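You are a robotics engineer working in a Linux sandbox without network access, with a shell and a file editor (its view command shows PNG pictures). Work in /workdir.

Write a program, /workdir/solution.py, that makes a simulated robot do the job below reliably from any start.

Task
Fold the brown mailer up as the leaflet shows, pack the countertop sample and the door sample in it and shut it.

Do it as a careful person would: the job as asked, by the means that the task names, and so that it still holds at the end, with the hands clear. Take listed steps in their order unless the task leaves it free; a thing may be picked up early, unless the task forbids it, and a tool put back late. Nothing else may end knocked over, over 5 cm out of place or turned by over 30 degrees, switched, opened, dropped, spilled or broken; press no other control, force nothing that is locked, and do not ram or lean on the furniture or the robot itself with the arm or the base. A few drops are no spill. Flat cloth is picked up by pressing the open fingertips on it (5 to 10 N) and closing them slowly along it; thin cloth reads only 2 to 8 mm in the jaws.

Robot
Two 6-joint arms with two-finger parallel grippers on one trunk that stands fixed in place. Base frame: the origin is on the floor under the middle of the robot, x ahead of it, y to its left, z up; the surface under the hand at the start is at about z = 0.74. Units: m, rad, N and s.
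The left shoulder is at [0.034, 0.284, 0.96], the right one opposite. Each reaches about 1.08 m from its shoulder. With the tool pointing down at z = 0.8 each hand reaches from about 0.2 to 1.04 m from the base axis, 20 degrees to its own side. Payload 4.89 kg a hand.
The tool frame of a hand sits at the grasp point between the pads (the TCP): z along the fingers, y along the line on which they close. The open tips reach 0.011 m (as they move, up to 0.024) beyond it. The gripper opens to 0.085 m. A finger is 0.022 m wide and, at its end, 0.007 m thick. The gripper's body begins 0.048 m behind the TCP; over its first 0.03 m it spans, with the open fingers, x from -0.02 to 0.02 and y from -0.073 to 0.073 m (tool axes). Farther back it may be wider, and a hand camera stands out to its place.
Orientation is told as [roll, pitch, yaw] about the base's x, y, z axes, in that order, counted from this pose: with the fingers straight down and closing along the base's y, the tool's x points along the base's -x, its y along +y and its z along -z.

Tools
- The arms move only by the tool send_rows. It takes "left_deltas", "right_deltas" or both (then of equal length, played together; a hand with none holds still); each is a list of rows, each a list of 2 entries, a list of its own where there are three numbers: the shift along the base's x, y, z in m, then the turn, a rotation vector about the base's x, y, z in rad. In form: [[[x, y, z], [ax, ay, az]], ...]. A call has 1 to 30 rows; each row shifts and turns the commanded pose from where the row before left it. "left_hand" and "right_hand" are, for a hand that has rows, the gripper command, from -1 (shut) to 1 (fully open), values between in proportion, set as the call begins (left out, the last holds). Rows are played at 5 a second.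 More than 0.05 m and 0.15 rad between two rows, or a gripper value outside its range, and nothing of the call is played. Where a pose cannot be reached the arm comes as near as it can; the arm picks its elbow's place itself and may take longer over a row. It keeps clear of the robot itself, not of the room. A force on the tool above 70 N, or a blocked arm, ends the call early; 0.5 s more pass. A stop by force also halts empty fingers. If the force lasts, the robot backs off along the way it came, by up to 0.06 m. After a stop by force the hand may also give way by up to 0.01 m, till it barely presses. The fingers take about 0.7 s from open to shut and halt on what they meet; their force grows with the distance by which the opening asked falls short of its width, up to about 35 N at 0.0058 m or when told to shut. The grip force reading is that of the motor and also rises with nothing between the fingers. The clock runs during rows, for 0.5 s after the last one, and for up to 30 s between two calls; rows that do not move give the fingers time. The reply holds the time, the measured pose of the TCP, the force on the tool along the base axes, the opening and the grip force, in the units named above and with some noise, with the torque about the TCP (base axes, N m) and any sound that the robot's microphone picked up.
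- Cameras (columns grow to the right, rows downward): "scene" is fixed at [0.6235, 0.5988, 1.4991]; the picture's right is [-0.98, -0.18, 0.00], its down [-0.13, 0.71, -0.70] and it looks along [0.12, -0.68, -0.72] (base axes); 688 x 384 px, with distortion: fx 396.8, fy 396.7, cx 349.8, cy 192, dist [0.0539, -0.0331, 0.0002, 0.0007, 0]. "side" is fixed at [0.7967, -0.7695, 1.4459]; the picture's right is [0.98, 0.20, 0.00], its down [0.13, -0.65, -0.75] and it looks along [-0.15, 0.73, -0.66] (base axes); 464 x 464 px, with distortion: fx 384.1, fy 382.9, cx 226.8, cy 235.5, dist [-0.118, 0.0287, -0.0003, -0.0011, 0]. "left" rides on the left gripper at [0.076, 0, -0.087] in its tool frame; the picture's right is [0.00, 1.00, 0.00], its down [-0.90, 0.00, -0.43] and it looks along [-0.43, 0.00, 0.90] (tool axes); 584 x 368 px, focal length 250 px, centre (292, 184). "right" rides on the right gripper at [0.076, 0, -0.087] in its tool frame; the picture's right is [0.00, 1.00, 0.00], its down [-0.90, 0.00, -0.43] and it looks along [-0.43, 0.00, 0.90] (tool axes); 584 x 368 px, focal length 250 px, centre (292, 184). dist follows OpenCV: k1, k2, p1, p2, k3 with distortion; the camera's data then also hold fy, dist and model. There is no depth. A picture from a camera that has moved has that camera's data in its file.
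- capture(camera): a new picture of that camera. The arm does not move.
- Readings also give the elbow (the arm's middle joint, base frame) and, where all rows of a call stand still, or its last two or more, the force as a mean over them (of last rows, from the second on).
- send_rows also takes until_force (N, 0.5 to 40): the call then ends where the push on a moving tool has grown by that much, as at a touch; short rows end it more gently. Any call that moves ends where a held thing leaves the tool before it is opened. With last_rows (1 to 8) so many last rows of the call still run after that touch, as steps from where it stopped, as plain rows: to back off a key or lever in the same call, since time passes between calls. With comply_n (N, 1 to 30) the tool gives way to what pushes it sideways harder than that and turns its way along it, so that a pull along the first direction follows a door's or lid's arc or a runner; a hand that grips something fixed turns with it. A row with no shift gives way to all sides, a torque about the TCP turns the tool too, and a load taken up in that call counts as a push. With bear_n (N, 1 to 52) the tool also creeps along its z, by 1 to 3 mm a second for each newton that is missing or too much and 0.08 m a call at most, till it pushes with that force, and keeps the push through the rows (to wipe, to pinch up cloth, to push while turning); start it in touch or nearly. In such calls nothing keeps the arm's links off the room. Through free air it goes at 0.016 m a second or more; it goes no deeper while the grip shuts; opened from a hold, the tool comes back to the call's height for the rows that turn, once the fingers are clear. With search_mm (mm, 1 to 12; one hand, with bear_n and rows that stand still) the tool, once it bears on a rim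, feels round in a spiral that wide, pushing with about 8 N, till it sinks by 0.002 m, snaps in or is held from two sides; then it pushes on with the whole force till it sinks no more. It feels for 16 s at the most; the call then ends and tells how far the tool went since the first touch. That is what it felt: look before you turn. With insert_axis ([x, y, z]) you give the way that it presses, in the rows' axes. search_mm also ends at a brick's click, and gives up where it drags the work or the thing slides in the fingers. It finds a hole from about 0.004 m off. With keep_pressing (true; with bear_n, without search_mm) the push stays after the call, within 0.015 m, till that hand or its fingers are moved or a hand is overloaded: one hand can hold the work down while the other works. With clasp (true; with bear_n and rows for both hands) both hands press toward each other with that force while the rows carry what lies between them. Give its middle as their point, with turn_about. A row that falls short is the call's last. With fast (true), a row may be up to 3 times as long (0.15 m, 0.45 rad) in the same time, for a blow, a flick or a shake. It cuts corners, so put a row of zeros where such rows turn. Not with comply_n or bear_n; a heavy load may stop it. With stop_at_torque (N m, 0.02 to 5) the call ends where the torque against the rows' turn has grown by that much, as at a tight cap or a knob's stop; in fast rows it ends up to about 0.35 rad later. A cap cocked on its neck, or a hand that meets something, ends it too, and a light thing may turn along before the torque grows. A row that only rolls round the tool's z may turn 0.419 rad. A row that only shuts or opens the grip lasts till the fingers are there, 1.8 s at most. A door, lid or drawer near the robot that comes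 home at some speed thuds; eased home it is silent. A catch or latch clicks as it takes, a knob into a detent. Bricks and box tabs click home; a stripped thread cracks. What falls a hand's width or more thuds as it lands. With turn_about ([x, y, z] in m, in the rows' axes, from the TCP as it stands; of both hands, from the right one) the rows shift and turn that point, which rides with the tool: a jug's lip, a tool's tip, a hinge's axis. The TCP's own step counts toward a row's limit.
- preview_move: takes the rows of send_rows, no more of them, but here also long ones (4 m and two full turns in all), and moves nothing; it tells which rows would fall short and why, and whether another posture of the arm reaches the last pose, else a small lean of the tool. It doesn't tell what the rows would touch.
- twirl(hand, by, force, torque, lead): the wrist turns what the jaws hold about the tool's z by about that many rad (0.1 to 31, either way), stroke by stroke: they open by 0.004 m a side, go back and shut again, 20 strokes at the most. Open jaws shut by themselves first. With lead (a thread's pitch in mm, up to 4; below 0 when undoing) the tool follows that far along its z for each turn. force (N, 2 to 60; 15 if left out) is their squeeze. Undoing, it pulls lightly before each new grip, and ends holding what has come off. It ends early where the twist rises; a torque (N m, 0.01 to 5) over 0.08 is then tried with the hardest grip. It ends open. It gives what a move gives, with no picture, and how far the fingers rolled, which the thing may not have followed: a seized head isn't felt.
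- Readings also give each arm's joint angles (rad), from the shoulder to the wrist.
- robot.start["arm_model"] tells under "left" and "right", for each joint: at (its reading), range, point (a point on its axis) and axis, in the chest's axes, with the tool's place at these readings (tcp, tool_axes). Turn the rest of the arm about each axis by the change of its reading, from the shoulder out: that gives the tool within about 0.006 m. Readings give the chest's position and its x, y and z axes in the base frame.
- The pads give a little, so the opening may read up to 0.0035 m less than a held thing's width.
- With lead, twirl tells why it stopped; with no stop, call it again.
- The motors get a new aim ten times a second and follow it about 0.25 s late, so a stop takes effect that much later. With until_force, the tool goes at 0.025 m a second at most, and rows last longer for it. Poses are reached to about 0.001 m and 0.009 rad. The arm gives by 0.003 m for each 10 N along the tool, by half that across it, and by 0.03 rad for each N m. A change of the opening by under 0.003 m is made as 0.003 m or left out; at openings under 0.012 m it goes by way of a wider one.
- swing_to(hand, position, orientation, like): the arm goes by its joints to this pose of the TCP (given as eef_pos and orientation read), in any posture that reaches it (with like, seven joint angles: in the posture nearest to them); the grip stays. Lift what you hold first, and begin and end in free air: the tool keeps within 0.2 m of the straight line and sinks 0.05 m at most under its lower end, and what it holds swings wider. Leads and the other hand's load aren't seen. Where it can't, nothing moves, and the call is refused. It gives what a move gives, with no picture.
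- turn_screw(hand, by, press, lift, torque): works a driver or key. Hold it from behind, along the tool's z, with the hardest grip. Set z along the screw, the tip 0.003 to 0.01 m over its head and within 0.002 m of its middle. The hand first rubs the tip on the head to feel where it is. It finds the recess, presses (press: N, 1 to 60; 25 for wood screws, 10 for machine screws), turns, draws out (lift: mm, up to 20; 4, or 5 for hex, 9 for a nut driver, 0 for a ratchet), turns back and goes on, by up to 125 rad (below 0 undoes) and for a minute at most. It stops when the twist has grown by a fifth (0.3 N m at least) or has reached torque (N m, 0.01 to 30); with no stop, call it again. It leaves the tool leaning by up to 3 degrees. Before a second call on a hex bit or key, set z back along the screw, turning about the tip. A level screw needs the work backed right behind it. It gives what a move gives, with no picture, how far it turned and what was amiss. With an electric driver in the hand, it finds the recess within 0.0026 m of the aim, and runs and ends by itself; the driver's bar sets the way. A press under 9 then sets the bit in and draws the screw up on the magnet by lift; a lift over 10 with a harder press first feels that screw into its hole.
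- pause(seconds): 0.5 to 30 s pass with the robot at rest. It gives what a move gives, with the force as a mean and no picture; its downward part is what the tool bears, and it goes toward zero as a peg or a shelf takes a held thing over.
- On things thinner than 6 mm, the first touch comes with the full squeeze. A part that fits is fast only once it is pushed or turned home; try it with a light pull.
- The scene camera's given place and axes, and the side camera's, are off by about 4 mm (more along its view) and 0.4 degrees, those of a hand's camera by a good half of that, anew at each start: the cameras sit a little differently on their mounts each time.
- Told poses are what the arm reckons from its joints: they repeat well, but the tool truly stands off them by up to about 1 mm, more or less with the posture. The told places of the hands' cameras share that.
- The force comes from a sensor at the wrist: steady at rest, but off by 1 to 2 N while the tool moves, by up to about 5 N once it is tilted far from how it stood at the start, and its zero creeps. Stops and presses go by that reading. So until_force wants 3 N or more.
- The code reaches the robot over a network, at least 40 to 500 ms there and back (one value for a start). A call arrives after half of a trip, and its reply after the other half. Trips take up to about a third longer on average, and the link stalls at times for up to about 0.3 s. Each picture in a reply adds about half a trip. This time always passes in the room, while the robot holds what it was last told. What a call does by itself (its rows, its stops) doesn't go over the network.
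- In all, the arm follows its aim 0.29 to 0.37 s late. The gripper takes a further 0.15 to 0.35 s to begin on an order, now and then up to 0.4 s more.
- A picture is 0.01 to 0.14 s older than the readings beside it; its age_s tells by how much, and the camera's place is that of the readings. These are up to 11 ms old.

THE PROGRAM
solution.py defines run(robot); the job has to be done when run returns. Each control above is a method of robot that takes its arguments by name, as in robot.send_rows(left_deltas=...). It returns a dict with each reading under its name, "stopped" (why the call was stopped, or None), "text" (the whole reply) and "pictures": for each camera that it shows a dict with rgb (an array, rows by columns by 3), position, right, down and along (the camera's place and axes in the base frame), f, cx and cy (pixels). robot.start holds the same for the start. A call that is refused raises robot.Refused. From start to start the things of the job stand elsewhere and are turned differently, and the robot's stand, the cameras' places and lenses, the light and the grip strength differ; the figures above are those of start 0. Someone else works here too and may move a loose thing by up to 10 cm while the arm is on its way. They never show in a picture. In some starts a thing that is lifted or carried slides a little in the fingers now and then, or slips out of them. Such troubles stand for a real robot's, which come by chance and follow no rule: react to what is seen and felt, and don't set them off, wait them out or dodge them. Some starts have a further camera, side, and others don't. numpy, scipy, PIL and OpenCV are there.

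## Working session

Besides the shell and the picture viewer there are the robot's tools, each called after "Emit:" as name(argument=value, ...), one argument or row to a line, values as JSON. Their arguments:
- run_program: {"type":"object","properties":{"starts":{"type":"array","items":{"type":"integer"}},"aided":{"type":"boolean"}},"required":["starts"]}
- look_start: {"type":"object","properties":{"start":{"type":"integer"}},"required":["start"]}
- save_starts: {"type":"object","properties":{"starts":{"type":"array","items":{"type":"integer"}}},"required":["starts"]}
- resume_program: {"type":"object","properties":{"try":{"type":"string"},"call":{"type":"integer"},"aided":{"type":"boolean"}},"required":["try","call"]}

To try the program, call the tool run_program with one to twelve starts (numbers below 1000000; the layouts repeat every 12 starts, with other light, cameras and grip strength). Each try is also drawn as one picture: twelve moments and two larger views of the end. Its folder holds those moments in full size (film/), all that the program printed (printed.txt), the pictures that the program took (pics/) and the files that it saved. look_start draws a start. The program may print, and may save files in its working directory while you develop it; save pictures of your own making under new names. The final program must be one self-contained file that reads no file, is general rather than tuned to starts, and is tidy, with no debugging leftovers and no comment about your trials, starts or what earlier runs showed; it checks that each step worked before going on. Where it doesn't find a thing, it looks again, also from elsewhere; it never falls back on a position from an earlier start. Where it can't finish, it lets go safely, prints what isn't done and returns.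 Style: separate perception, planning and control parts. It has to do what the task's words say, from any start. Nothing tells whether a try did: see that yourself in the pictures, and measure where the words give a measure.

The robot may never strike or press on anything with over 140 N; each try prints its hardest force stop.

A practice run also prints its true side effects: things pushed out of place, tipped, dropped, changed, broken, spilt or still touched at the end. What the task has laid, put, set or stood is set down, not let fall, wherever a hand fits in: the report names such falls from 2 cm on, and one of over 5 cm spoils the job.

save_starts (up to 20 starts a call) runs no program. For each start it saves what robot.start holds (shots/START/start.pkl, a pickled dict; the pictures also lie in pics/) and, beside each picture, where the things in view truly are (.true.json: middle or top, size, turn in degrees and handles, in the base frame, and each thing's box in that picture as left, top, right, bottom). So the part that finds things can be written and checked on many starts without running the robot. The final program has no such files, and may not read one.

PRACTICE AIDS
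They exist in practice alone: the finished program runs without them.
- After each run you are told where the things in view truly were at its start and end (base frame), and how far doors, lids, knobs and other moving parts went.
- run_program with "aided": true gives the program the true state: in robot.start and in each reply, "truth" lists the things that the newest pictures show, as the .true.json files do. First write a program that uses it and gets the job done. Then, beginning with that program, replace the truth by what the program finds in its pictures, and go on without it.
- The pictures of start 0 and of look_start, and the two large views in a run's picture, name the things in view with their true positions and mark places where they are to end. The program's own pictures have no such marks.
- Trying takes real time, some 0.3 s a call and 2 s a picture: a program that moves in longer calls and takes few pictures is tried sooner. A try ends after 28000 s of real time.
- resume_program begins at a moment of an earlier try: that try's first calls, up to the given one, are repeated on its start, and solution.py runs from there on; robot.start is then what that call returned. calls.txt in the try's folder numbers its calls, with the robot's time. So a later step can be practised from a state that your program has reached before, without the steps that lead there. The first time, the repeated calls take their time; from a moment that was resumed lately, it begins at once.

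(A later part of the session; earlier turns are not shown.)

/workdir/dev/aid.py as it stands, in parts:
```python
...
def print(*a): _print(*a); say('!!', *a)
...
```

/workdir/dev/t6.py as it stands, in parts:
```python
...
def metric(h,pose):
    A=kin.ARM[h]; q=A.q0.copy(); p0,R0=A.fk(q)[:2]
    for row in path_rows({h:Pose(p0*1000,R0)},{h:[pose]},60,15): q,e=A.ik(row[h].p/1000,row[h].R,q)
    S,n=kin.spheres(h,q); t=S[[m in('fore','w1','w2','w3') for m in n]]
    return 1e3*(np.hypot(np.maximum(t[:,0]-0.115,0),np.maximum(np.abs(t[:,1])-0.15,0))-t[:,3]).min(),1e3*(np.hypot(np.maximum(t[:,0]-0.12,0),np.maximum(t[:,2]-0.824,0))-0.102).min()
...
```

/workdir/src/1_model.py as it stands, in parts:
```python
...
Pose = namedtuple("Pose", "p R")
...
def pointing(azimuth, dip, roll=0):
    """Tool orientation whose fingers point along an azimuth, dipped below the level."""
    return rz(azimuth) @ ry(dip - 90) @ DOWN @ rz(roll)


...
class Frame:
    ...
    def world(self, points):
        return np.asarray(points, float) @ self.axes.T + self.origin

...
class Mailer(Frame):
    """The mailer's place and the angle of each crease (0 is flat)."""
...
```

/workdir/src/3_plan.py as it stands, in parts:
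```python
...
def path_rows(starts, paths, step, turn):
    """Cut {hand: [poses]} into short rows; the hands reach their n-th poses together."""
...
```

Emit:
run_program(
  starts=[1,2,3,6],
  aided=true,
)

```text
start 1: the program ran to its end; ended at 714 s after 405 calls; force stops 1, the hardest at 70 N; side effects: none; picture: runs/038_start1/film.png
truly, at the start (base frame, m): brown mailer middle [0.735, 0.235, 0.741], turned 47.0 degrees; countertop sample middle [0.719, -0.032, 0.749], turned 104.0 degrees; brown mailer inside top [0.732, 0.238, 0.743], turned 47.0 degrees; door sample middle [0.925, -0.031, 0.749], turned 76.0 degrees; brown mailer lid middle [0.599, 0.362, 0.741], turned to -0.0 degrees (shut 90.0, open 0.0); brown mailer right lid wing middle [0.674, 0.444, 0.741], turned to 0.0 degrees (shut 90.0, open 0.0); brown mailer tuck flap middle [0.534, 0.423, 0.741], turned to -0.0 degrees (shut 90.0, open 0.0); brown mailer back wall middle [0.666, 0.299, 0.741], turned to -0.0 degrees (shut 90.0, open 0.0); brown mailer right back ear middle [0.751, 0.388, 0.741], turned to 0.0 degrees (shut 90.0, open 0.0); brown mailer left lid wing middle [0.522, 0.281, 0.741], turned to 0.0 degrees (shut 90.0, open 0.0); filter bowl middle [0.74, -0.4, 0.846], turned -90.0 degrees; white insert cup middle [0.645, 0.61, 0.773], turned -92.0 degrees; brown mailer left back ear middle [0.584, 0.209, 0.741], turned to 0.0 degrees (shut 90.0, open 0.0); teal insert cup middle [0.732, 0.61, 0.773], turned -84.0 degrees; brown mailer right outer wall middle [0.824, 0.331, 0.741], turned to 0.0 degrees (shut 90.0, open 0.0); brown mailer right wall top middle [0.849, 0.357, 0.741], turned to 0.0 degrees (shut 90.0, open 0.0)
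truly, at the end (base frame, m): brown mailer middle [0.663, 0.154, 0.741], turned -89.0 degrees; countertop sample middle [0.664, 0.211, 0.752], turned 175.0 degrees; brown mailer inside top [0.667, 0.154, 0.743], turned -89.0 degrees; door sample middle [0.658, 0.132, 0.752], turned 1.0 degrees; brown mailer left wall top middle [0.661, 0.249, 0.807], turned to 79.4 degrees (shut 90.0, open 0.0); brown mailer right wall top middle [0.665, 0.058, 0.807], turned to 82.7 degrees (shut 90.0, open 0.0); brown mailer left front ear middle [0.627, 0.248, 0.773], turned to 89.6 degrees (shut 90.0, open 0.0); brown mailer right front ear middle [0.63, 0.058, 0.773], turned to 89.5 degrees (shut 90.0, open 0.0); brown mailer left lid wing middle [0.662, 0.241, 0.78], turned to 89.1 degrees (shut 90.0, open 0.0); brown mailer right lid wing middle [0.665, 0.066, 0.78], turned to 89.1 degrees (shut 90.0, open 0.0); brown mailer left inner wall middle [0.661, 0.245, 0.776], turned to 99.8 degrees (shut 90.0, open 0.0); brown mailer left outer wall middle [0.661, 0.252, 0.774], turned to 89.7 degrees (shut 90.0, open 0.0); brown mailer right inner wall middle [0.665, 0.062, 0.775], turned to 96.6 degrees (shut 90.0, open 0.0); brown mailer right outer wall middle [0.665, 0.055, 0.774], turned to 89.6 degrees (shut 90.0, open 0.0); brown mailer lid middle [0.663, 0.154, 0.804], turned to 91.1 degrees (shut 90.0, open 0.0); brown mailer left back ear middle [0.694, 0.249, 0.772], turned to 89.6 degrees (shut 90.0, open 0.0)
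truly, parts that move: brown mailer lid turns from 90 (shut) to 0 (open) degrees: -0 at the start, -0 to 91.1 on the way, 91.1 at the end; brown mailer right lid wing turns from 90 (shut) to 0 (open) degrees: 0 at the start, -0.1 to 92.5 on the way, 89.1 at the end; brown mailer tuck flap turns from 90 (shut) to 0 (open) degrees: -0 at the start, -0 to 111 on the way, 88.5 at the end; brown mailer back wall turns from 90 (shut) to 0 (open) degrees: -0 at the start, -1.1 to 152.5 on the way, 91.1 at the end; brown mailer right back ear turns from 90 (shut) to 0 (open) degrees: 0 at the start, -38.9 to 171 on the way, 89.6 at the end; brown mailer left lid wing turns from 90 (shut) to 0 (open) degrees: 0 at the start, 0 to 92.7 on the way, 89.1 at the end; brown mailer left back ear turns from 90 (shut) to 0 (open) degrees: 0 at the start, -38.9 to 167 on the way, 89.6 at the end; brown mailer right outer wall turns from 90 (shut) to 0 (open) degrees: 0 at the start, 0 to 90.4 on the way, 89.6 at the end
held [ 2. -0. -2.] [ 0.   0.6 -0. ] 0.81
held [ 1.9 -0.  -2.4] [ 0.  -0.1 -0. ] 1.0
held [ 2.5 -0.  -1.8] [ 0.  0. -0.] 0.91
lay the blank out: the arm was stopped: stopped in row 15 (left hand): the force on the tool passed its limit at 70 N (the readings are from after the stop); the commanded pose is now the measured one
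held [ 3.1  0.  -4.5] [-0.  -0.6  0. ] 0.88
held [ 1.4  0.  -1.8] [ 0.   1.1 -0. ] 0.88
held [-0.9 -0.  -3.5] [-0.  -0.6  0. ] 0.84
held [-3.7 -0.  -0.9] [ 0.   1.5 -0. ] 0.77
The mailer is folded, packed and shut.

start 2: the program ran to its end; ended at 352 s after 177 calls; force stops 0; side effects: sample box is still touched; picture: runs/038_start2/film.png
truly, at the start (base frame, m): brown mailer middle [0.663, 0.123, 0.741], turned -80.0 degrees; countertop sample middle [0.578, -0.113, 0.749], turned -73.0 degrees; brown mailer inside top [0.667, 0.124, 0.743], turned -80.0 degrees; door sample middle [0.655, -0.234, 0.749], turned -27.0 degrees; filter bowl middle [0.69, -0.5, 0.846], turned -90.0 degrees; brown mailer left outer wall middle [0.641, 0.253, 0.741], turned to 0.0 degrees (shut 90.0, open 0.0); brown mailer left wall top middle [0.635, 0.288, 0.741], turned to 0.0 degrees (shut 90.0, open 0.0); brown mailer left front ear middle [0.551, 0.228, 0.741], turned to -0.0 degrees (shut 90.0, open 0.0); brown mailer left inner wall middle [0.629, 0.323, 0.741], turned to 0.0 degrees (shut 90.0, open 0.0); brown mailer left back ear middle [0.734, 0.26, 0.741], turned to 0.0 degrees (shut 90.0, open 0.0); brown mailer front wall middle [0.571, 0.107, 0.741], turned to 0.0 degrees (shut 90.0, open 0.0); brown mailer back wall middle [0.756, 0.14, 0.741], turned to -0.0 degrees (shut 90.0, open 0.0); brown mailer left lid wing middle [0.829, 0.265, 0.741], turned to 0.0 degrees (shut 90.0, open 0.0); brown mailer right inner wall middle [0.698, -0.076, 0.741], turned to 0.0 degrees (shut 90.0, open 0.0); brown mailer lid middle [0.847, 0.155, 0.741], turned to -0.0 degrees (shut 90.0, open 0.0); brown mailer right outer wall middle [0.686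, -0.006, 0.741], turned to 0.0 degrees (shut 90.0, open 0.0)
truly, at the end (base frame, m): brown mailer middle [0.544, 0.06, 0.741], turned -87.0 degrees; countertop sample middle [0.784, -0.175, 0.749], turned 0.0 degrees; brown mailer inside top [0.548, 0.06, 0.743], turned -87.0 degrees; door sample middle [0.642, -0.214, 0.749], turned 45.0 degrees; brown mailer back wall middle [0.608, 0.063, 0.774], turned to 85.6 degrees (shut 90.0, open 0.0); brown mailer right back ear middle [0.585, -0.034, 0.775], turned to 88.9 degrees (shut 90.0, open 0.0); brown mailer front wall middle [0.472, 0.057, 0.772], turned to 71.1 degrees (shut 90.0, open 0.0); brown mailer right front ear middle [0.503, -0.039, 0.78], turned to 86.6 degrees (shut 90.0, open 0.0); brown mailer right outer wall middle [0.55, -0.071, 0.742], turned to 0.1 degrees (shut 90.0, open 0.0); brown mailer left front ear middle [0.494, 0.153, 0.78], turned to 90.0 degrees (shut 90.0, open 0.0); brown mailer lid middle [0.614, 0.063, 0.866], turned to 0.6 degrees (shut 90.0, open 0.0); brown mailer left back ear middle [0.576, 0.158, 0.775], turned to 87.5 degrees (shut 90.0, open 0.0); brown mailer right wall top middle [0.551, -0.107, 0.742], turned to -0.5 degrees (shut 90.0, open 0.0); brown mailer right lid wing middle [0.619, -0.048, 0.867], turned to 0.0 degrees (shut 90.0, open 0.0); brown mailer left outer wall middle [0.538, 0.191, 0.742], turned to 0.1 degrees (shut 90.0, open 0.0); brown mailer left wall top middle [0.536, 0.227, 0.742], turned to -0.6 degrees (shut 90.0, open 0.0)
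truly, parts that move: brown mailer left outer wall turns from 90 (shut) to 0 (open) degrees: 0 at the start, -0.1 to 0.1 on the way, 0.1 at the end; brown mailer left wall top turns from 90 (shut) to 0 (open) degrees: 0 at the start, -1 to 0 on the way, -0.6 at the end; brown mailer left front ear turns from 90 (shut) to 0 (open) degrees: -0 at the start, -36.7 to 171.7 on the way, 90 at the end; brown mailer left inner wall turns from 90 (shut) to 0 (open) degrees: 0 at the start, 0 to 1 on the way, 0.5 at the end; brown mailer left back ear turns from 90 (shut) to 0 (open) degrees: 0 at the start, -44.3 to 167 on the way, 87.5 at the end; brown mailer front wall turns from 90 (shut) to 0 (open) degrees: 0 at the start, -1.2 to 151.8 on the way, 71.1 at the end; brown mailer back wall turns from 90 (shut) to 0 (open) degrees: -0 at the start, -0.9 to 154.2 on the way, 85.6 at the end; brown mailer left lid wing turns from 90 (shut) to 0 (open) degrees: 0 at the start, 0 to 1.4 on the way, 1.2 at the end
held [ 2.   0.  -0.9] [ 0.  2. -0.] 0.71
held [ 0.3 -0.  -0.8] [-0.   1.4  0. ] 0.75
fold the left ears: left hand out of reach, approached as far as the arm can: row 10 (row 10: the arm would meet the robot's body; short by 0.005 m and 0.017 rad)
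Stopped: left hand out of reach, approached as far as the arm can: row 1 (row 1: the arm would meet the robot's body; short by 0.008 m and 0.0 rad).
Not done: fold the left ears; roll the left side; roll the right side; slide the box onto the table; pack the samples; shut the lid.

start 3: the program ran to its end; ended at 678 s after 351 calls; force stops 0; side effects: none; picture: runs/038_start3/film.png
truly, at the start (base frame, m): brown mailer middle [0.728, 0.086, 0.741], turned -40.0 degrees; countertop sample middle [0.752, -0.197, 0.749], turned -36.0 degrees; brown mailer inside top [0.731, 0.089, 0.743], turned -40.0 degrees; door sample middle [0.71, -0.303, 0.749], turned 4.0 degrees; brown mailer left inner wall middle [0.574, 0.217, 0.741], turned to 0.0 degrees (shut 90.0, open 0.0); brown mailer left wall top middle [0.601, 0.194, 0.741], turned to 0.0 degrees (shut 90.0, open 0.0); brown mailer left front ear middle [0.575, 0.094, 0.741], turned to -0.0 degrees (shut 90.0, open 0.0); brown mailer left outer wall middle [0.628, 0.171, 0.741], turned to 0.0 degrees (shut 90.0, open 0.0); filter bowl middle [0.69, -0.6, 0.846], turned -90.0 degrees; brown mailer left back ear middle [0.694, 0.236, 0.741], turned to 0.0 degrees (shut 90.0, open 0.0); white insert cup middle [0.595, 0.41, 0.773], turned -92.0 degrees; brown mailer front wall middle [0.668, 0.015, 0.741], turned to 0.0 degrees (shut 90.0, open 0.0); teal insert cup middle [0.682, 0.41, 0.773], turned -84.0 degrees; brown mailer back wall middle [0.789, 0.158, 0.741], turned to -0.0 degrees (shut 90.0, open 0.0); brown mailer left lid wing middle [0.764, 0.301, 0.741], turned to 0.0 degrees (shut 90.0, open 0.0); brown mailer right front ear middle [0.762, -0.064, 0.741], turned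 to -0.0 degrees (shut 90.0, open 0.0)
truly, at the end (base frame, m): brown mailer middle [0.654, -0.017, 0.741], turned -89.0 degrees; countertop sample middle [0.655, 0.038, 0.752], turned -5.0 degrees; brown mailer inside top [0.658, -0.017, 0.743], turned -89.0 degrees; door sample middle [0.651, -0.041, 0.752], turned 1.0 degrees; brown mailer left wall top middle [0.653, 0.078, 0.807], turned to 85.1 degrees (shut 90.0, open 0.0); brown mailer right wall top middle [0.655, -0.113, 0.807], turned to 88.0 degrees (shut 90.0, open 0.0); brown mailer left front ear middle [0.618, 0.077, 0.773], turned to 89.5 degrees (shut 90.0, open 0.0); brown mailer right front ear middle [0.62, -0.113, 0.773], turned to 89.5 degrees (shut 90.0, open 0.0); brown mailer left lid wing middle [0.653, 0.07, 0.78], turned to 89.1 degrees (shut 90.0, open 0.0); brown mailer right lid wing middle [0.655, -0.105, 0.78], turned to 89.1 degrees (shut 90.0, open 0.0); brown mailer left outer wall middle [0.652, 0.081, 0.774], turned to 89.6 degrees (shut 90.0, open 0.0); brown mailer left inner wall middle [0.653, 0.074, 0.775], turned to 94.3 degrees (shut 90.0, open 0.0); brown mailer right outer wall middle [0.655, -0.116, 0.774], turned to 89.6 degrees (shut 90.0, open 0.0); brown mailer right inner wall middle [0.655, -0.109, 0.775], turned to 91.4 degrees (shut 90.0, open 0.0); brown mailer lid middle [0.654, -0.017, 0.804], turned to 91.0 degrees (shut 90.0, open 0.0); brown mailer left back ear middle [0.686, 0.078, 0.772], turned to 89.6 degrees (shut 90.0, open 0.0)
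truly, parts that move: brown mailer left inner wall turns from 90 (shut) to 0 (open) degrees: 0 at the start, 0 to 110 on the way, 94.3 at the end; brown mailer left wall top turns from 90 (shut) to 0 (open) degrees: 0 at the start, -0.8 to 95.1 on the way, 85.1 at the end; brown mailer left front ear turns from 90 (shut) to 0 (open) degrees: -0 at the start, -36.5 to 172 on the way, 89.5 at the end; brown mailer left outer wall turns from 90 (shut) to 0 (open) degrees: 0 at the start, -0.1 to 90.8 on the way, 89.6 at the end; brown mailer left back ear turns from 90 (shut) to 0 (open) degrees: 0 at the start, -39.8 to 168.3 on the way, 89.6 at the end; brown mailer front wall turns from 90 (shut) to 0 (open) degrees: 0 at the start, -1.5 to 151.7 on the way, 89.2 at the end; brown mailer back wall turns from 90 (shut) to 0 (open) degrees: -0 at the start, -1 to 152.8 on the way, 91.2 at the end; brown mailer left lid wing turns from 90 (shut) to 0 (open) degrees: 0 at the start, 0 to 93.3 on the way, 89.1 at the end
held [ 2.3 -0.  -1.4] [-0.   1.3  0. ] 0.85
held [-0.  -0.  -2.4] [ 0.   0.6 -0. ] 0.72
held [-0.9 -0.  -1.1] [ 0.   1.5 -0. ] 0.74
held [-0.9  0.  -2.6] [-0.   0.5  0. ] 0.82
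held [-0.2  0.  -3.1] [-0.   0.8  0. ] 0.83
The mailer is folded, packed and shut.

start 6: the program ran to its end; ended at 684 s after 368 calls; force stops 0; side effects: none; picture: runs/038_start6/film.png
truly, at the start (base frame, m): brown mailer middle [0.716, 0.046, 0.741], turned -104.0 degrees; countertop sample middle [0.689, -0.273, 0.749], turned -70.0 degrees; brown mailer inside top [0.72, 0.045, 0.743], turned -104.0 degrees; door sample middle [0.923, -0.247, 0.749], turned 137.0 degrees; brown mailer right inner wall middle [0.668, -0.15, 0.741], turned to 0.0 degrees (shut 90.0, open 0.0); filter bowl middle [0.74, -0.6, 0.846], turned -90.0 degrees; brown mailer right wall top middle [0.677, -0.116, 0.741], turned to 0.0 degrees (shut 90.0, open 0.0); brown mailer left front ear middle [0.656, 0.187, 0.741], turned to -0.0 degrees (shut 90.0, open 0.0); white insert cup middle [0.645, 0.41, 0.773], turned -92.0 degrees; brown mailer right outer wall middle [0.685, -0.081, 0.741], turned to 0.0 degrees (shut 90.0, open 0.0); brown mailer left wall top middle [0.756, 0.208, 0.741], turned to 0.0 degrees (shut 90.0, open 0.0); brown mailer left outer wall middle [0.748, 0.173, 0.741], turned to 0.0 degrees (shut 90.0, open 0.0); brown mailer right front ear middle [0.597, -0.051, 0.741], turned to -0.0 degrees (shut 90.0, open 0.0); brown mailer left inner wall middle [0.765, 0.242, 0.741], turned to 0.0 degrees (shut 90.0, open 0.0); brown mailer front wall middle [0.625, 0.069, 0.741], turned to 0.0 degrees (shut 90.0, open 0.0); teal insert cup middle [0.732, 0.41, 0.773], turned -84.0 degrees
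truly, at the end (base frame, m): brown mailer middle [0.667, -0.022, 0.741], turned -89.0 degrees; countertop sample middle [0.668, 0.036, 0.752], turned -2.0 degrees; brown mailer inside top [0.671, -0.022, 0.743], turned -89.0 degrees; door sample middle [0.667, -0.044, 0.752], turned -180.0 degrees; brown mailer left wall top middle [0.665, 0.073, 0.807], turned to 90.2 degrees (shut 90.0, open 0.0); brown mailer right wall top middle [0.668, -0.118, 0.807], turned to 86.9 degrees (shut 90.0, open 0.0); brown mailer left front ear middle [0.631, 0.072, 0.773], turned to 89.5 degrees (shut 90.0, open 0.0); brown mailer left lid wing middle [0.666, 0.065, 0.78], turned to 89.1 degrees (shut 90.0, open 0.0); brown mailer right front ear middle [0.634, -0.118, 0.773], turned to 89.5 degrees (shut 90.0, open 0.0); brown mailer right lid wing middle [0.669, -0.11, 0.78], turned to 89.1 degrees (shut 90.0, open 0.0); brown mailer left outer wall middle [0.665, 0.076, 0.774], turned to 89.6 degrees (shut 90.0, open 0.0); brown mailer left inner wall middle [0.665, 0.069, 0.774], turned to 89.2 degrees (shut 90.0, open 0.0); brown mailer right outer wall middle [0.668, -0.121, 0.774], turned to 89.6 degrees (shut 90.0, open 0.0); brown mailer right inner wall middle [0.668, -0.114, 0.775], turned to 92.4 degrees (shut 90.0, open 0.0); brown mailer lid middle [0.667, -0.022, 0.804], turned to 91.1 degrees (shut 90.0, open 0.0); brown mailer left back ear middle [0.699, 0.073, 0.772], turned to 89.6 degrees (shut 90.0, open 0.0)
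truly, parts that move: brown mailer right inner wall turns from 90 (shut) to 0 (open) degrees: 0 at the start, 0 to 107.2 on the way, 92.4 at the end; brown mailer right wall top turns from 90 (shut) to 0 (open) degrees: 0 at the start, -0.8 to 99.8 on the way, 86.9 at the end; brown mailer left front ear turns from 90 (shut) to 0 (open) degrees: -0 at the start, -38 to 171.3 on the way, 89.5 at the end; brown mailer right outer wall turns from 90 (shut) to 0 (open) degrees: 0 at the start, 0 to 90.4 on the way, 89.6 at the end; brown mailer left wall top turns from 90 (shut) to 0 (open) degrees: 0 at the start, -0.9 to 98.5 on the way, 90.2 at the end; brown mailer left outer wall turns from 90 (shut) to 0 (open) degrees: 0 at the start, -0.1 to 90.4 on the way, 89.6 at the end; brown mailer right front ear turns from 90 (shut) to 0 (open) degrees: -0 at the start, -38 to 164.6 on the way, 89.5 at the end; brown mailer left inner wall turns from 90 (shut) to 0 (open) degrees: 0 at the start, 0 to 109.3 on the way, 89.2 at the end
held [ 2.6  0.  -2.4] [-0.  -0.2  0. ] 0.79
held [ 7.2 -0.  -2.2] [ 0.   0.2 -0. ] 1.0
held [ 1.4  0.  -3.5] [-0.  -0.2  0. ] 0.98
held [ 1.2  0.  -3.5] [-0.  -0.1  0. ] 0.91
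held [ 2.  -0.  -3.3] [ 0.  -0.3 -0. ] 1.0
held [ 1.6 -0.  -2.9] [-0.   0.2  0. ] 1.0
The mailer is folded, packed and shut.
```

```bash
cd /workdir; for s in 1 3 6; do echo "--- $s"; grep -E "roll_side|seat_tabs|^==" runs/038_start$s/log.txt | sed -n '/== 5/,/== 7/p' | grep -E -A9 "o(36|2[0-9]|3[0-9]) |^==" | grep -v "o46" | cut -c1-130 ; done | head -120
```

```text
--- 1
== 5 roll the left side from call 224
246 435s roll_side: l [-3 95 89] F[-1 4 11] o47 | LBe=93 LFe=96 Low=91 Lwt=55 Liw=9
252 446s roll_side: l [0 80 31] F[0 1 3] o36 | Liw=78 brown@[593 149 741 -90 0]
253 448s roll_side: l [-1 87 31] F[0 0 -1] o24 | LBe=91 Liw=88 brown@[593 151 742 -90 0]
254 449s roll_side: l [-1 93 32] F[0 0 -1] o9 | Lwt=70 Liw=110 brown@[593 149 742 -90 0]
255 452s roll_side: l [0 93 27] F[-6 2 29] o9 | Lwt=75 Liw=106
256 455s roll_side: l [0 93 27] F[0 0 0] o28 |
257 456s roll_side: l [-1 92 105] F[0 1 0] o28 |
258 458s seat_tabs: l [5 93 120] F[0 0 0] o0 |
259 459s seat_tabs: l [5 94 96] F[0 0 0] o0 |
260 462s seat_tabs: l [5 93 92] F[-4 0 17] o0 | Bw=88 Lwt=80 Liw=99 heard: click, click
261 464s seat_tabs: l [6 93 120] F[0 0 0] o0 |
== 6 roll the right side from call 264
274 487s roll_side: r [-3 -96 88] F[-4 -4 8] o47 | Row=90 Rwt=56 Riw=10
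280 497s roll_side: r [1 -82 32] F[0 0 3] o37 | Riw=55
281 499s roll_side: r [0 -87 31] F[0 2 4] o28 | Rwt=93 Riw=69
282 501s roll_side: r [0 -93 32] F[0 0 1] o9 | Rwt=71 Riw=109 brown@[593 151 741 -90 0]
283 504s roll_side: r [1 -93 27] F[-7 -3 30] o9 | Fw=89 Rwt=82 Riw=99 heard: click, click
284 506s roll_side: r [2 -93 27] F[0 0 1] o28 | brown@[595 154 741 -90 0]
285 507s roll_side: r [0 -94 103] F[0 1 -1] o28 |
286 509s seat_tabs: r [5 -93 119] F[0 0 -1] o0 |
287 510s seat_tabs: r [5 -93 97] F[0 0 0] o0 |
288 513s seat_tabs: r [5 -92 92] F[-3 0 17] o0 |
289 515s seat_tabs: r [5 -93 119] F[0 0 -1] o0 |
== 7 slide the box onto the table from call 292
--- 3
== 5 roll the left side from call 169
189 375s roll_side: l [-3 96 90] F[-3 3 14] o48 | LBe=94 LFe=96 Low=91 Lwt=54 Liw=8
195 386s roll_side: l [1 82 33] F[0 0 3] o37 | Bw=85 Lwt=95 Liw=60
196 388s roll_side: l [1 87 32] F[1 0 2] o26 | Lwt=87 Liw=77 brown@[545 -17 741 -90 0]
197 391s roll_side: l [0 94 33] F[0 -1 0] o9 | Lwt=70 Liw=110 brown@[545 -19 742 -90 0]
198 394s roll_side: l [0 93 31] F[-8 4 31] o9 | Lwt=77 Liw=103
199 396s roll_side: l [0 93 31] F[0 -1 1] o28 | Liw=100
200 397s roll_side: l [0 93 109] F[0 0 1] o28 |
201 399s seat_tabs: l [4 94 119] F[0 1 0] o0 |
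202 401s seat_tabs: l [5 93 96] F[-1 0 1] o0 |
203 403s seat_tabs: l [5 92 92] F[-3 0 20] o0 | Fw=88 Bw=88 Lwt=85 Liw=94 heard: click, click
204 405s seat_tabs: l [4 93 119] F[0 0 0] o0 |
== 6 roll the right side from call 207
218 432s roll_side: r [-3 -97 89] F[0 -5 11] o47 | RBe=90 Row=90 Rwt=54 Riw=9
224 443s roll_side: r [0 -83 32] F[1 -1 4] o34 | Riw=57
225 445s roll_side: r [0 -88 32] F[-1 1 5] o26 | Rwt=88 Riw=76
226 448s roll_side: r [0 -94 32] F[0 0 1] o9 | Rwt=71 Riw=109 brown@[545 -17 742 -90 0]
227 451s roll_side: r [0 -94 31] F[-7 -3 29] o9 | Rwt=78 Riw=102
228 454s roll_side: r [0 -94 31] F[0 0 1] o28 | Riw=100
229 455s roll_side: r [-1 -94 109] F[0 0 1] o28 |
230 457s seat_tabs: r [5 -93 119] F[0 0 1] o0 |
231 458s seat_tabs: r [5 -93 96] F[0 0 1] o0 |
232 461s seat_tabs: r [5 -92 91] F[-5 0 19] o0 | Rwt=88 Riw=91 heard: click, click
233 463s seat_tabs: r [5 -93 120] F[0 0 1] o0 |
== 7 slide the box onto the table from call 236
--- 6
== 5 roll the left side from call 185
195 371s roll_side: l [-2 98 88] F[-1 5 10] o47 | Low=90 Lwt=56 Liw=8 brown@[596 -23 741 -87 0]
201 382s roll_side: l [1 85 30] F[-1 0 2] o37 | Liw=57 brown@[598 -22 741 -87 0]
202 384s roll_side: l [1 90 31] F[0 1 3] o26 | Lwt=88 Liw=76
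203 386s roll_side: l [1 96 31] F[-1 0 0] o9 | Lwt=71 Liw=109
204 389s roll_side: l [1 96 31] F[-4 3 28] o9 | Lwt=73 Liw=107
205 391s roll_side: l [1 96 31] F[0 -1 0] o28 | Lwt=76 Liw=103
206 392s roll_side: l [1 96 108] F[-1 0 -1] o28 |
207 394s seat_tabs: l [5 93 118] F[-1 0 0] o0 |
208 396s seat_tabs: l [4 93 96] F[-1 0 1] o0 |
209 398s seat_tabs: l [5 92 91] F[-4 -1 17] o0 | Fw=88 Bw=88 Lwt=92 Liw=88 heard: click, click
210 400s seat_tabs: l [4 93 118] F[0 -1 -1] o0 |
== 6 roll the right side from call 213
239 454s roll_side: r [0 -81 32] F[1 0 3] o37 | Riw=54 brown@[597 -22 741 -91 0]
240 455s roll_side: r [0 -87 32] F[0 2 4] o27 | Rwt=92 Riw=71
241 457s roll_side: r [0 -93 32] F[0 0 0] o9 | Rwt=73 Riw=107 brown@[597 -20 742 -91 0]
242 460s roll_side: r [0 -93 32] F[-7 -3 30] o9 | Rwt=76 Riw=105
243 462s roll_side: r [1 -93 32] F[0 0 0] o28 | Rwt=78 Riw=102
244 464s roll_side: r [0 -93 109] F[0 0 0] o28 |
245 465s seat_tabs: r [5 -93 120] F[0 0 -1] o0 |
246 467s seat_tabs: r [5 -93 97] F[0 0 0] o0 |
247 469s seat_tabs: r [5 -92 92] F[-4 1 18] o0 | Rwt=87 Riw=92 heard: click, click
248 471s seat_tabs: r [5 -92 119] F[0 0 -1] o0 |
== 7 slide the box onto the table from call 251
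```

```bash
cd /workdir; for s in 1 2 3 6; do echo "--- $s"; grep -E "err |^==|!!|read failed" runs/038_start$s/log.txt | grep -v held | cut -c1-110 | awk '/err/{ if (NF>5 || $0 ~ /=/) print; next} {print substr($0,1,40)}'; done | tr '\n' '|' | sed 's/|---/\n---/g; s/  */ /g'
```

```text
--- 1|== 0 find the mailer from call 0|== 1 lay the blank at the table's edge f|!! lay the blank out: the arm was stoppe|== 2 raise the front and back wall from |== 3 fold the right ears from call 180|== 4 fold the left ears from call 197|== 5 roll the left side from call 224| err [0. 0.7] -0.3 LBe=98(90) LFe=98(90) Lwt=91(81)|== 6 roll the right side from call 264| err [-0.2 0.7] -0.5 Rwt=92(82) Riw=88(97)|== 7 slide the box onto the table from c|== 8 pack the samples from call 302|== 9 shut the lid from call 349| err [-0.8 0. ] 0.0 Lwg=116(89) Rwg=104(89)| err [-0.8 0. ] 0.0 flap=129(88)|!! The mailer is folded, packed and shut
--- 2|== 0 find the mailer from call 0|== 1 lay the blank at the table's edge f|== 2 raise the front and back wall from |== 3 fold the right ears from call 139|== 4 fold the left ears from call 158|!! fold the left ears: left hand out of |!! Stopped: left hand out of reach, appr|!! Not done: fold the left ears; roll th
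--- 3|== 0 find the mailer from call 0|== 1 lay the blank at the table's edge f|== 2 raise the front and back wall from |== 3 fold the right ears from call 124|== 4 fold the left ears from call 142|== 5 roll the left side from call 169| err [ 0.2 -0.5] -0.1 LBe=98(90) LFe=98(90) Liw=81(94)|== 6 roll the right side from call 207| err [0.5 0.4] 0.0 RBe=98(90)|== 7 slide the box onto the table from c|== 8 pack the samples from call 246|== 9 shut the lid from call 293| err [-1.3 -0.9] -0.4 Lwg=116(89) Rwg=115(89)| err [-1.2 -0.4] -0.4 flap=121(89)|!! The mailer is folded, packed and shut
--- 6|== 0 find the mailer from call 0|== 1 lay the blank at the table's edge f|== 2 raise the front and back wall from | err [ 0.8 -0.1] -0.3 RBe=-4(-19)|== 3 fold the right ears from call 140|== 4 fold the left ears from call 159|== 5 roll the left side from call 185| err [2.2 0.3] -0.4 LBe=98(90) LFe=98(90) Lwt=96(91) Liw=72(88)|== 6 roll the right side from call 213| err [2.2 0.5] 0.1 RFe=95(90) Rwt=91(87)|== 7 slide the box onto the table from c|== 8 pack the samples from call 261|== 9 shut the lid from call 312| err [ 1.1 -0. ] -0.0 | err [ 0.6 -0.4] -0.3 flap=99(104) Lwg=106(88) Rwg=112(88)| err [ 0.4 -0.5] -0.3 flap=83(88) Low=95(90)|!! The mailer is folded, packed and shut|
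```

```bash
cd /workdir; grep -E "slide_blank|LOOK|back_away|!!" runs/038_start1/log.txt | grep -v held | head -42| cut -c1-140; echo; tail -22 runs/038_start2/log.txt | cut -c1-140
```

```text
   LOOK 0.1s [734.1 235.5] 137.0 
   LOOK 0.1s [734.2 235.9] 137.1 
54 82s slide_blank: l [79 -166 84] F[0 0 1] o0 r [-81 167 83] F[0 0 0] o0 |
55 83s slide_blank: l [80 -166 39] F[0 0 0] o0 r [-81 167 38] F[0 0 0] o0 |
56 85s slide_blank: l [80 -165 25] F[0 0 0] o0 r [-81 167 25] F[0 0 0] o0 |
57 86s slide_blank: l [74 -160 24] F[0 -1 2] o0 r [-76 161 24] F[-3 2 5] o0 |
58 93s slide_blank: l [-116 -14 24] F[2 -1 4] o0 r [46 301 23] F[0 0 0] o0 | brown@[663 107 742 -5 0]
59 96s slide_blank: l [-160 64 24] F[1 -2 3] o0 r [123 275 23] F[0 0 0] o0 | brown@[634 98 742 -31 0]
60 98s slide_blank: l [-163 61 24] F[1 2 3] o0 r [126 279 23] F[0 0 0] o0 |
61 99s slide_blank: l [-163 60 83] F[0 0 0] o0 r [125 279 83] F[0 0 -1] o0 |
   LOOK 0.1s [633.2  98.6] 58.9 
   LOOK 0.1s [633.4  98.5] 58.9 
83 131s slide_blank: l [81 166 82] F[1 0 1] o0 r [-81 -165 82] F[0 0 0] o0 |
84 132s slide_blank: l [81 166 39] F[1 0 0] o0 r [-81 -165 38] F[0 0 0] o0 |
85 134s slide_blank: l [81 166 24] F[0 0 0] o0 r [-81 -165 24] F[0 0 0] o0 |
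86 135s slide_blank: l [74 160 22] F[1 0 0] o0 r [-76 -160 24] F[-2 -2 3] o0 |
87 139s slide_blank: l [150 134 24] F[-1 0 1] o0 r [-136 -73 24] F[-1 1 2] o0 | brown@[608 120 742 -60 0] STOP stopped in row 15 (left hand)
!! lay the blank out: the arm was stopped: stopped in row 15 (left hand): the force on the tool passed its limit at 70 N (the readings are f
88 141s back_away: l [152 134 24] F[3 1 1] o14 r [-137 -74 25] F[-3 -2 1] o15 | brown@[610 119 742 -60 0]
89 142s back_away: l [151 134 49] F[3 1 -1] o14 r [-137 -74 49] F[-2 -2 -1] o14 | LBe=9 RFe=8 brown@[609 119 757 -60 3]
90 144s back_away: l [150 134 109] F[0 -1 0] o14 r [-136 -73 109] F[0 0 -1] o14 | LBe=1 RFe=0 brown@[608 122 742 -61 0]
91 145s back_away: l [150 133 200] F[0 0 0] o14 r [-135 -73 200] F[-1 0 -1] o14 |
   LOOK 1.1s [607.4 122.8] 29.1 
95 151s slide_blank: l [-81 166 83] F[0 0 0] o0 r [82 -166 82] F[0 0 0] o0 |
96 152s slide_blank: l [-81 165 39] F[0 0 1] o0 r [81 -165 39] F[0 0 0] o0 |
97 154s slide_blank: l [-81 165 24] F[1 0 0] o0 r [81 -165 25] F[0 0 0] o0 |
98 155s slide_blank: l [-75 159 23] F[0 0 0] o0 r [76 -159 24] F[1 -2 3] o0 |
99 159s slide_blank: l [22 203 23] F[0 0 0] o0 r [-1 -148 24] F[3 -2 6] o0 | brown@[604 150 741 -89 0]
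100 160s slide_blank: l [22 207 23] F[0 0 0] o0 r [-1 -150 24] F[0 4 7] o0 |
101 161s slide_blank: l [21 207 83] F[0 0 0] o0 r [0 -152 82] F[0 0 -1] o0 |
   LOOK 0.1s [603.  150.8] 0.7 
105 166s slide_blank: l [80 166 82] F[1 0 0] o0 r [81 -164 82] F[0 0 0] o0 |
106 168s slide_blank: l [80 166 39] F[0 -1 0] o0 r [81 -164 39] F[0 0 0] o0 |
107 169s slide_blank: l [80 165 25] F[0 0 0] o0 r [81 -164 24] F[0 0 0] o0 |
108 171s slide_blank: l [75 160 24] F[2 3 4] o0 r [76 -159 24] F[2 -2 4] o0 |
109 172s slide_blank: l [68 159 24] F[2 0 4] o0 r [63 -159 24] F[3 0 4] o0 | brown@[595 151 742 -90 0]
110 173s slide_blank: l [69 161 24] F[-2 -1 6] o0 r [64 -161 24] F[-2 2 5] o0 |
111 174s slide_blank: l [69 162 82] F[0 0 0] o0 r [66 -162 82] F[0 0 -1] o0 |
   LOOK 0.1s [594.  151.3] -0.0 
   LOOK 0.3s [590.5 150.9] -0.2 Bw=52
   LOOK 0.3s [591.7 149.6] 1.8 Fw=41 Bw=50
   LOOK 0.4s [589.9 149.9] 2.1 Fw=41 Bw=84 LBe=-19 RBe=-19

159 306s pin_base: l [-16 206 133] F[0 2 -3] o0 r [-23 -69 165] F[0 0 0] o34 |
160 309s pin_base: r [-3 -33 65] F[0 0 0] o34 |
161 310s pin_base: r [2 -33 29] F[0 0 0] o34 |
162 312s pin_base: r [2 -32 27] F[-8 -3 36] o36 |
163 314s pin_base: r [2 -33 27] F[0 -2 34] o36 |
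164 316s pin_base: r [2 -33 27] F[0 -2 34] o36 |
165 318s fold_ear: l [107 130 34] F[0 2 -4] o0 |
166 323s fold_ear: l [47 72 45] F[-1 2 -2] o0 | Bw=70 LBe=167
167 326s fold_ear: l [30 176 75] F[0 2 -4] o0 | LBe=88
168 329s fold_ear: l [-108 130 32] F[1 2 -3] o0 |
169 334s fold_ear: l [-48 72 45] F[1 2 -3] o0 | Fw=71 LFe=172
170 337s fold_ear: l [-32 176 76] F[0 2 -4] o0 | LFe=90
171 340s straighten_back: l [155 123 116] F[0 2 -5] o0 |
172 341s straighten_back: l [105 123 140] F[0 1 -4] o0 | Bw=81
173 342s straighten_back: l [82 123 144] F[0 2 -5] o0 | Bw=91
174 345s straighten_back: l [110 198 139] F[0 2 -5] o0 | Bw=86
175 348s straighten_front: l [-128 123 98] F[0 2 -2] o0 |
!! fold the left ears: left hand out of reach, approached as far as the arm can: row 10 (row 10: the arm would meet the robot's body; short 
176 350s back_away: l [-127 122 98] F[0 2 -2] o14 r [2 -33 24] F[2 -2 30] o48 |
177 352s back_away: l [-127 122 98] F[1 2 -2] o14 r [0 -34 25] F[6 1 13] o46 | brown@[544 60 741 -87 0]
!! Stopped: left hand out of reach, approached as far as the arm can: row 1 (row 1: the arm would meet the robot's body; short by 0.008 m an
!! Not done: fold the left ears; roll the left side; roll the right side; slide the box onto the table; pack the samples; shut the lid.
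```

```bash
cd /workdir; cat > /tmp/q.py <<'EOF'
import sys; sys.path.insert(0,'/workdir/dev'); from t6 import *
np.set_printoptions(precision=0,suppress=True,linewidth=200)
def show(h,pose):
    A=kin.ARM[h]; q=A.q0.copy(); p0,R0=A.fk(q)[:2]
    for row in path_rows({h:Pose(p0*1000,R0)},{h:[pose]},60,15): q,e=A.ik(row[h].p/1000,row[h].R,q)
    print(np.degrees(q), A.fk(q)[2][1:]*1000, metric(h,pose))
box=Mailer((545,60,740),3)
show('left',Pose(box.world((-128,123,98)),box.axes@pointing(-62,45,-90)))
box=Mailer((539.8,-26.6,740),4.9)
show('left',Pose(box.world((-69,241,0)),box.axes@pointing(-72,22,-90)))
EOF
python3 /tmp/q.py; grep -n "^175\|^ *175" runs/038_start2/calls.txt | cut -c1-300; tail -3 runs/038_start2/calls.txt | cut -c1-300
```

```text
[ -8.  18. 159. 198.  49.  31.] [[  80.  283.  960.]
 [ 190.  432. 1364.]
 [ 212.  435.  973.]
 [ 230.  309.  973.]
 [ 359.  262.  938.]] (np.float64(142.15556102481403), np.float64(67.05035905286859))
[-25.  58. 151. 203.  22.  -6.] [[ 119.  295.  960.]
 [ 390.  567. 1184.]
 [ 219.  487.  840.]
 [ 273.  372.  840.]
 [ 399.  329.  793.]] (np.float64(213.39264937270306), np.float64(-9.95445825166484))
175:175 348.0 s send_rows
175 348.0 s send_rows
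176 350.5 s send_rows
177 351.7 s send_rows
```

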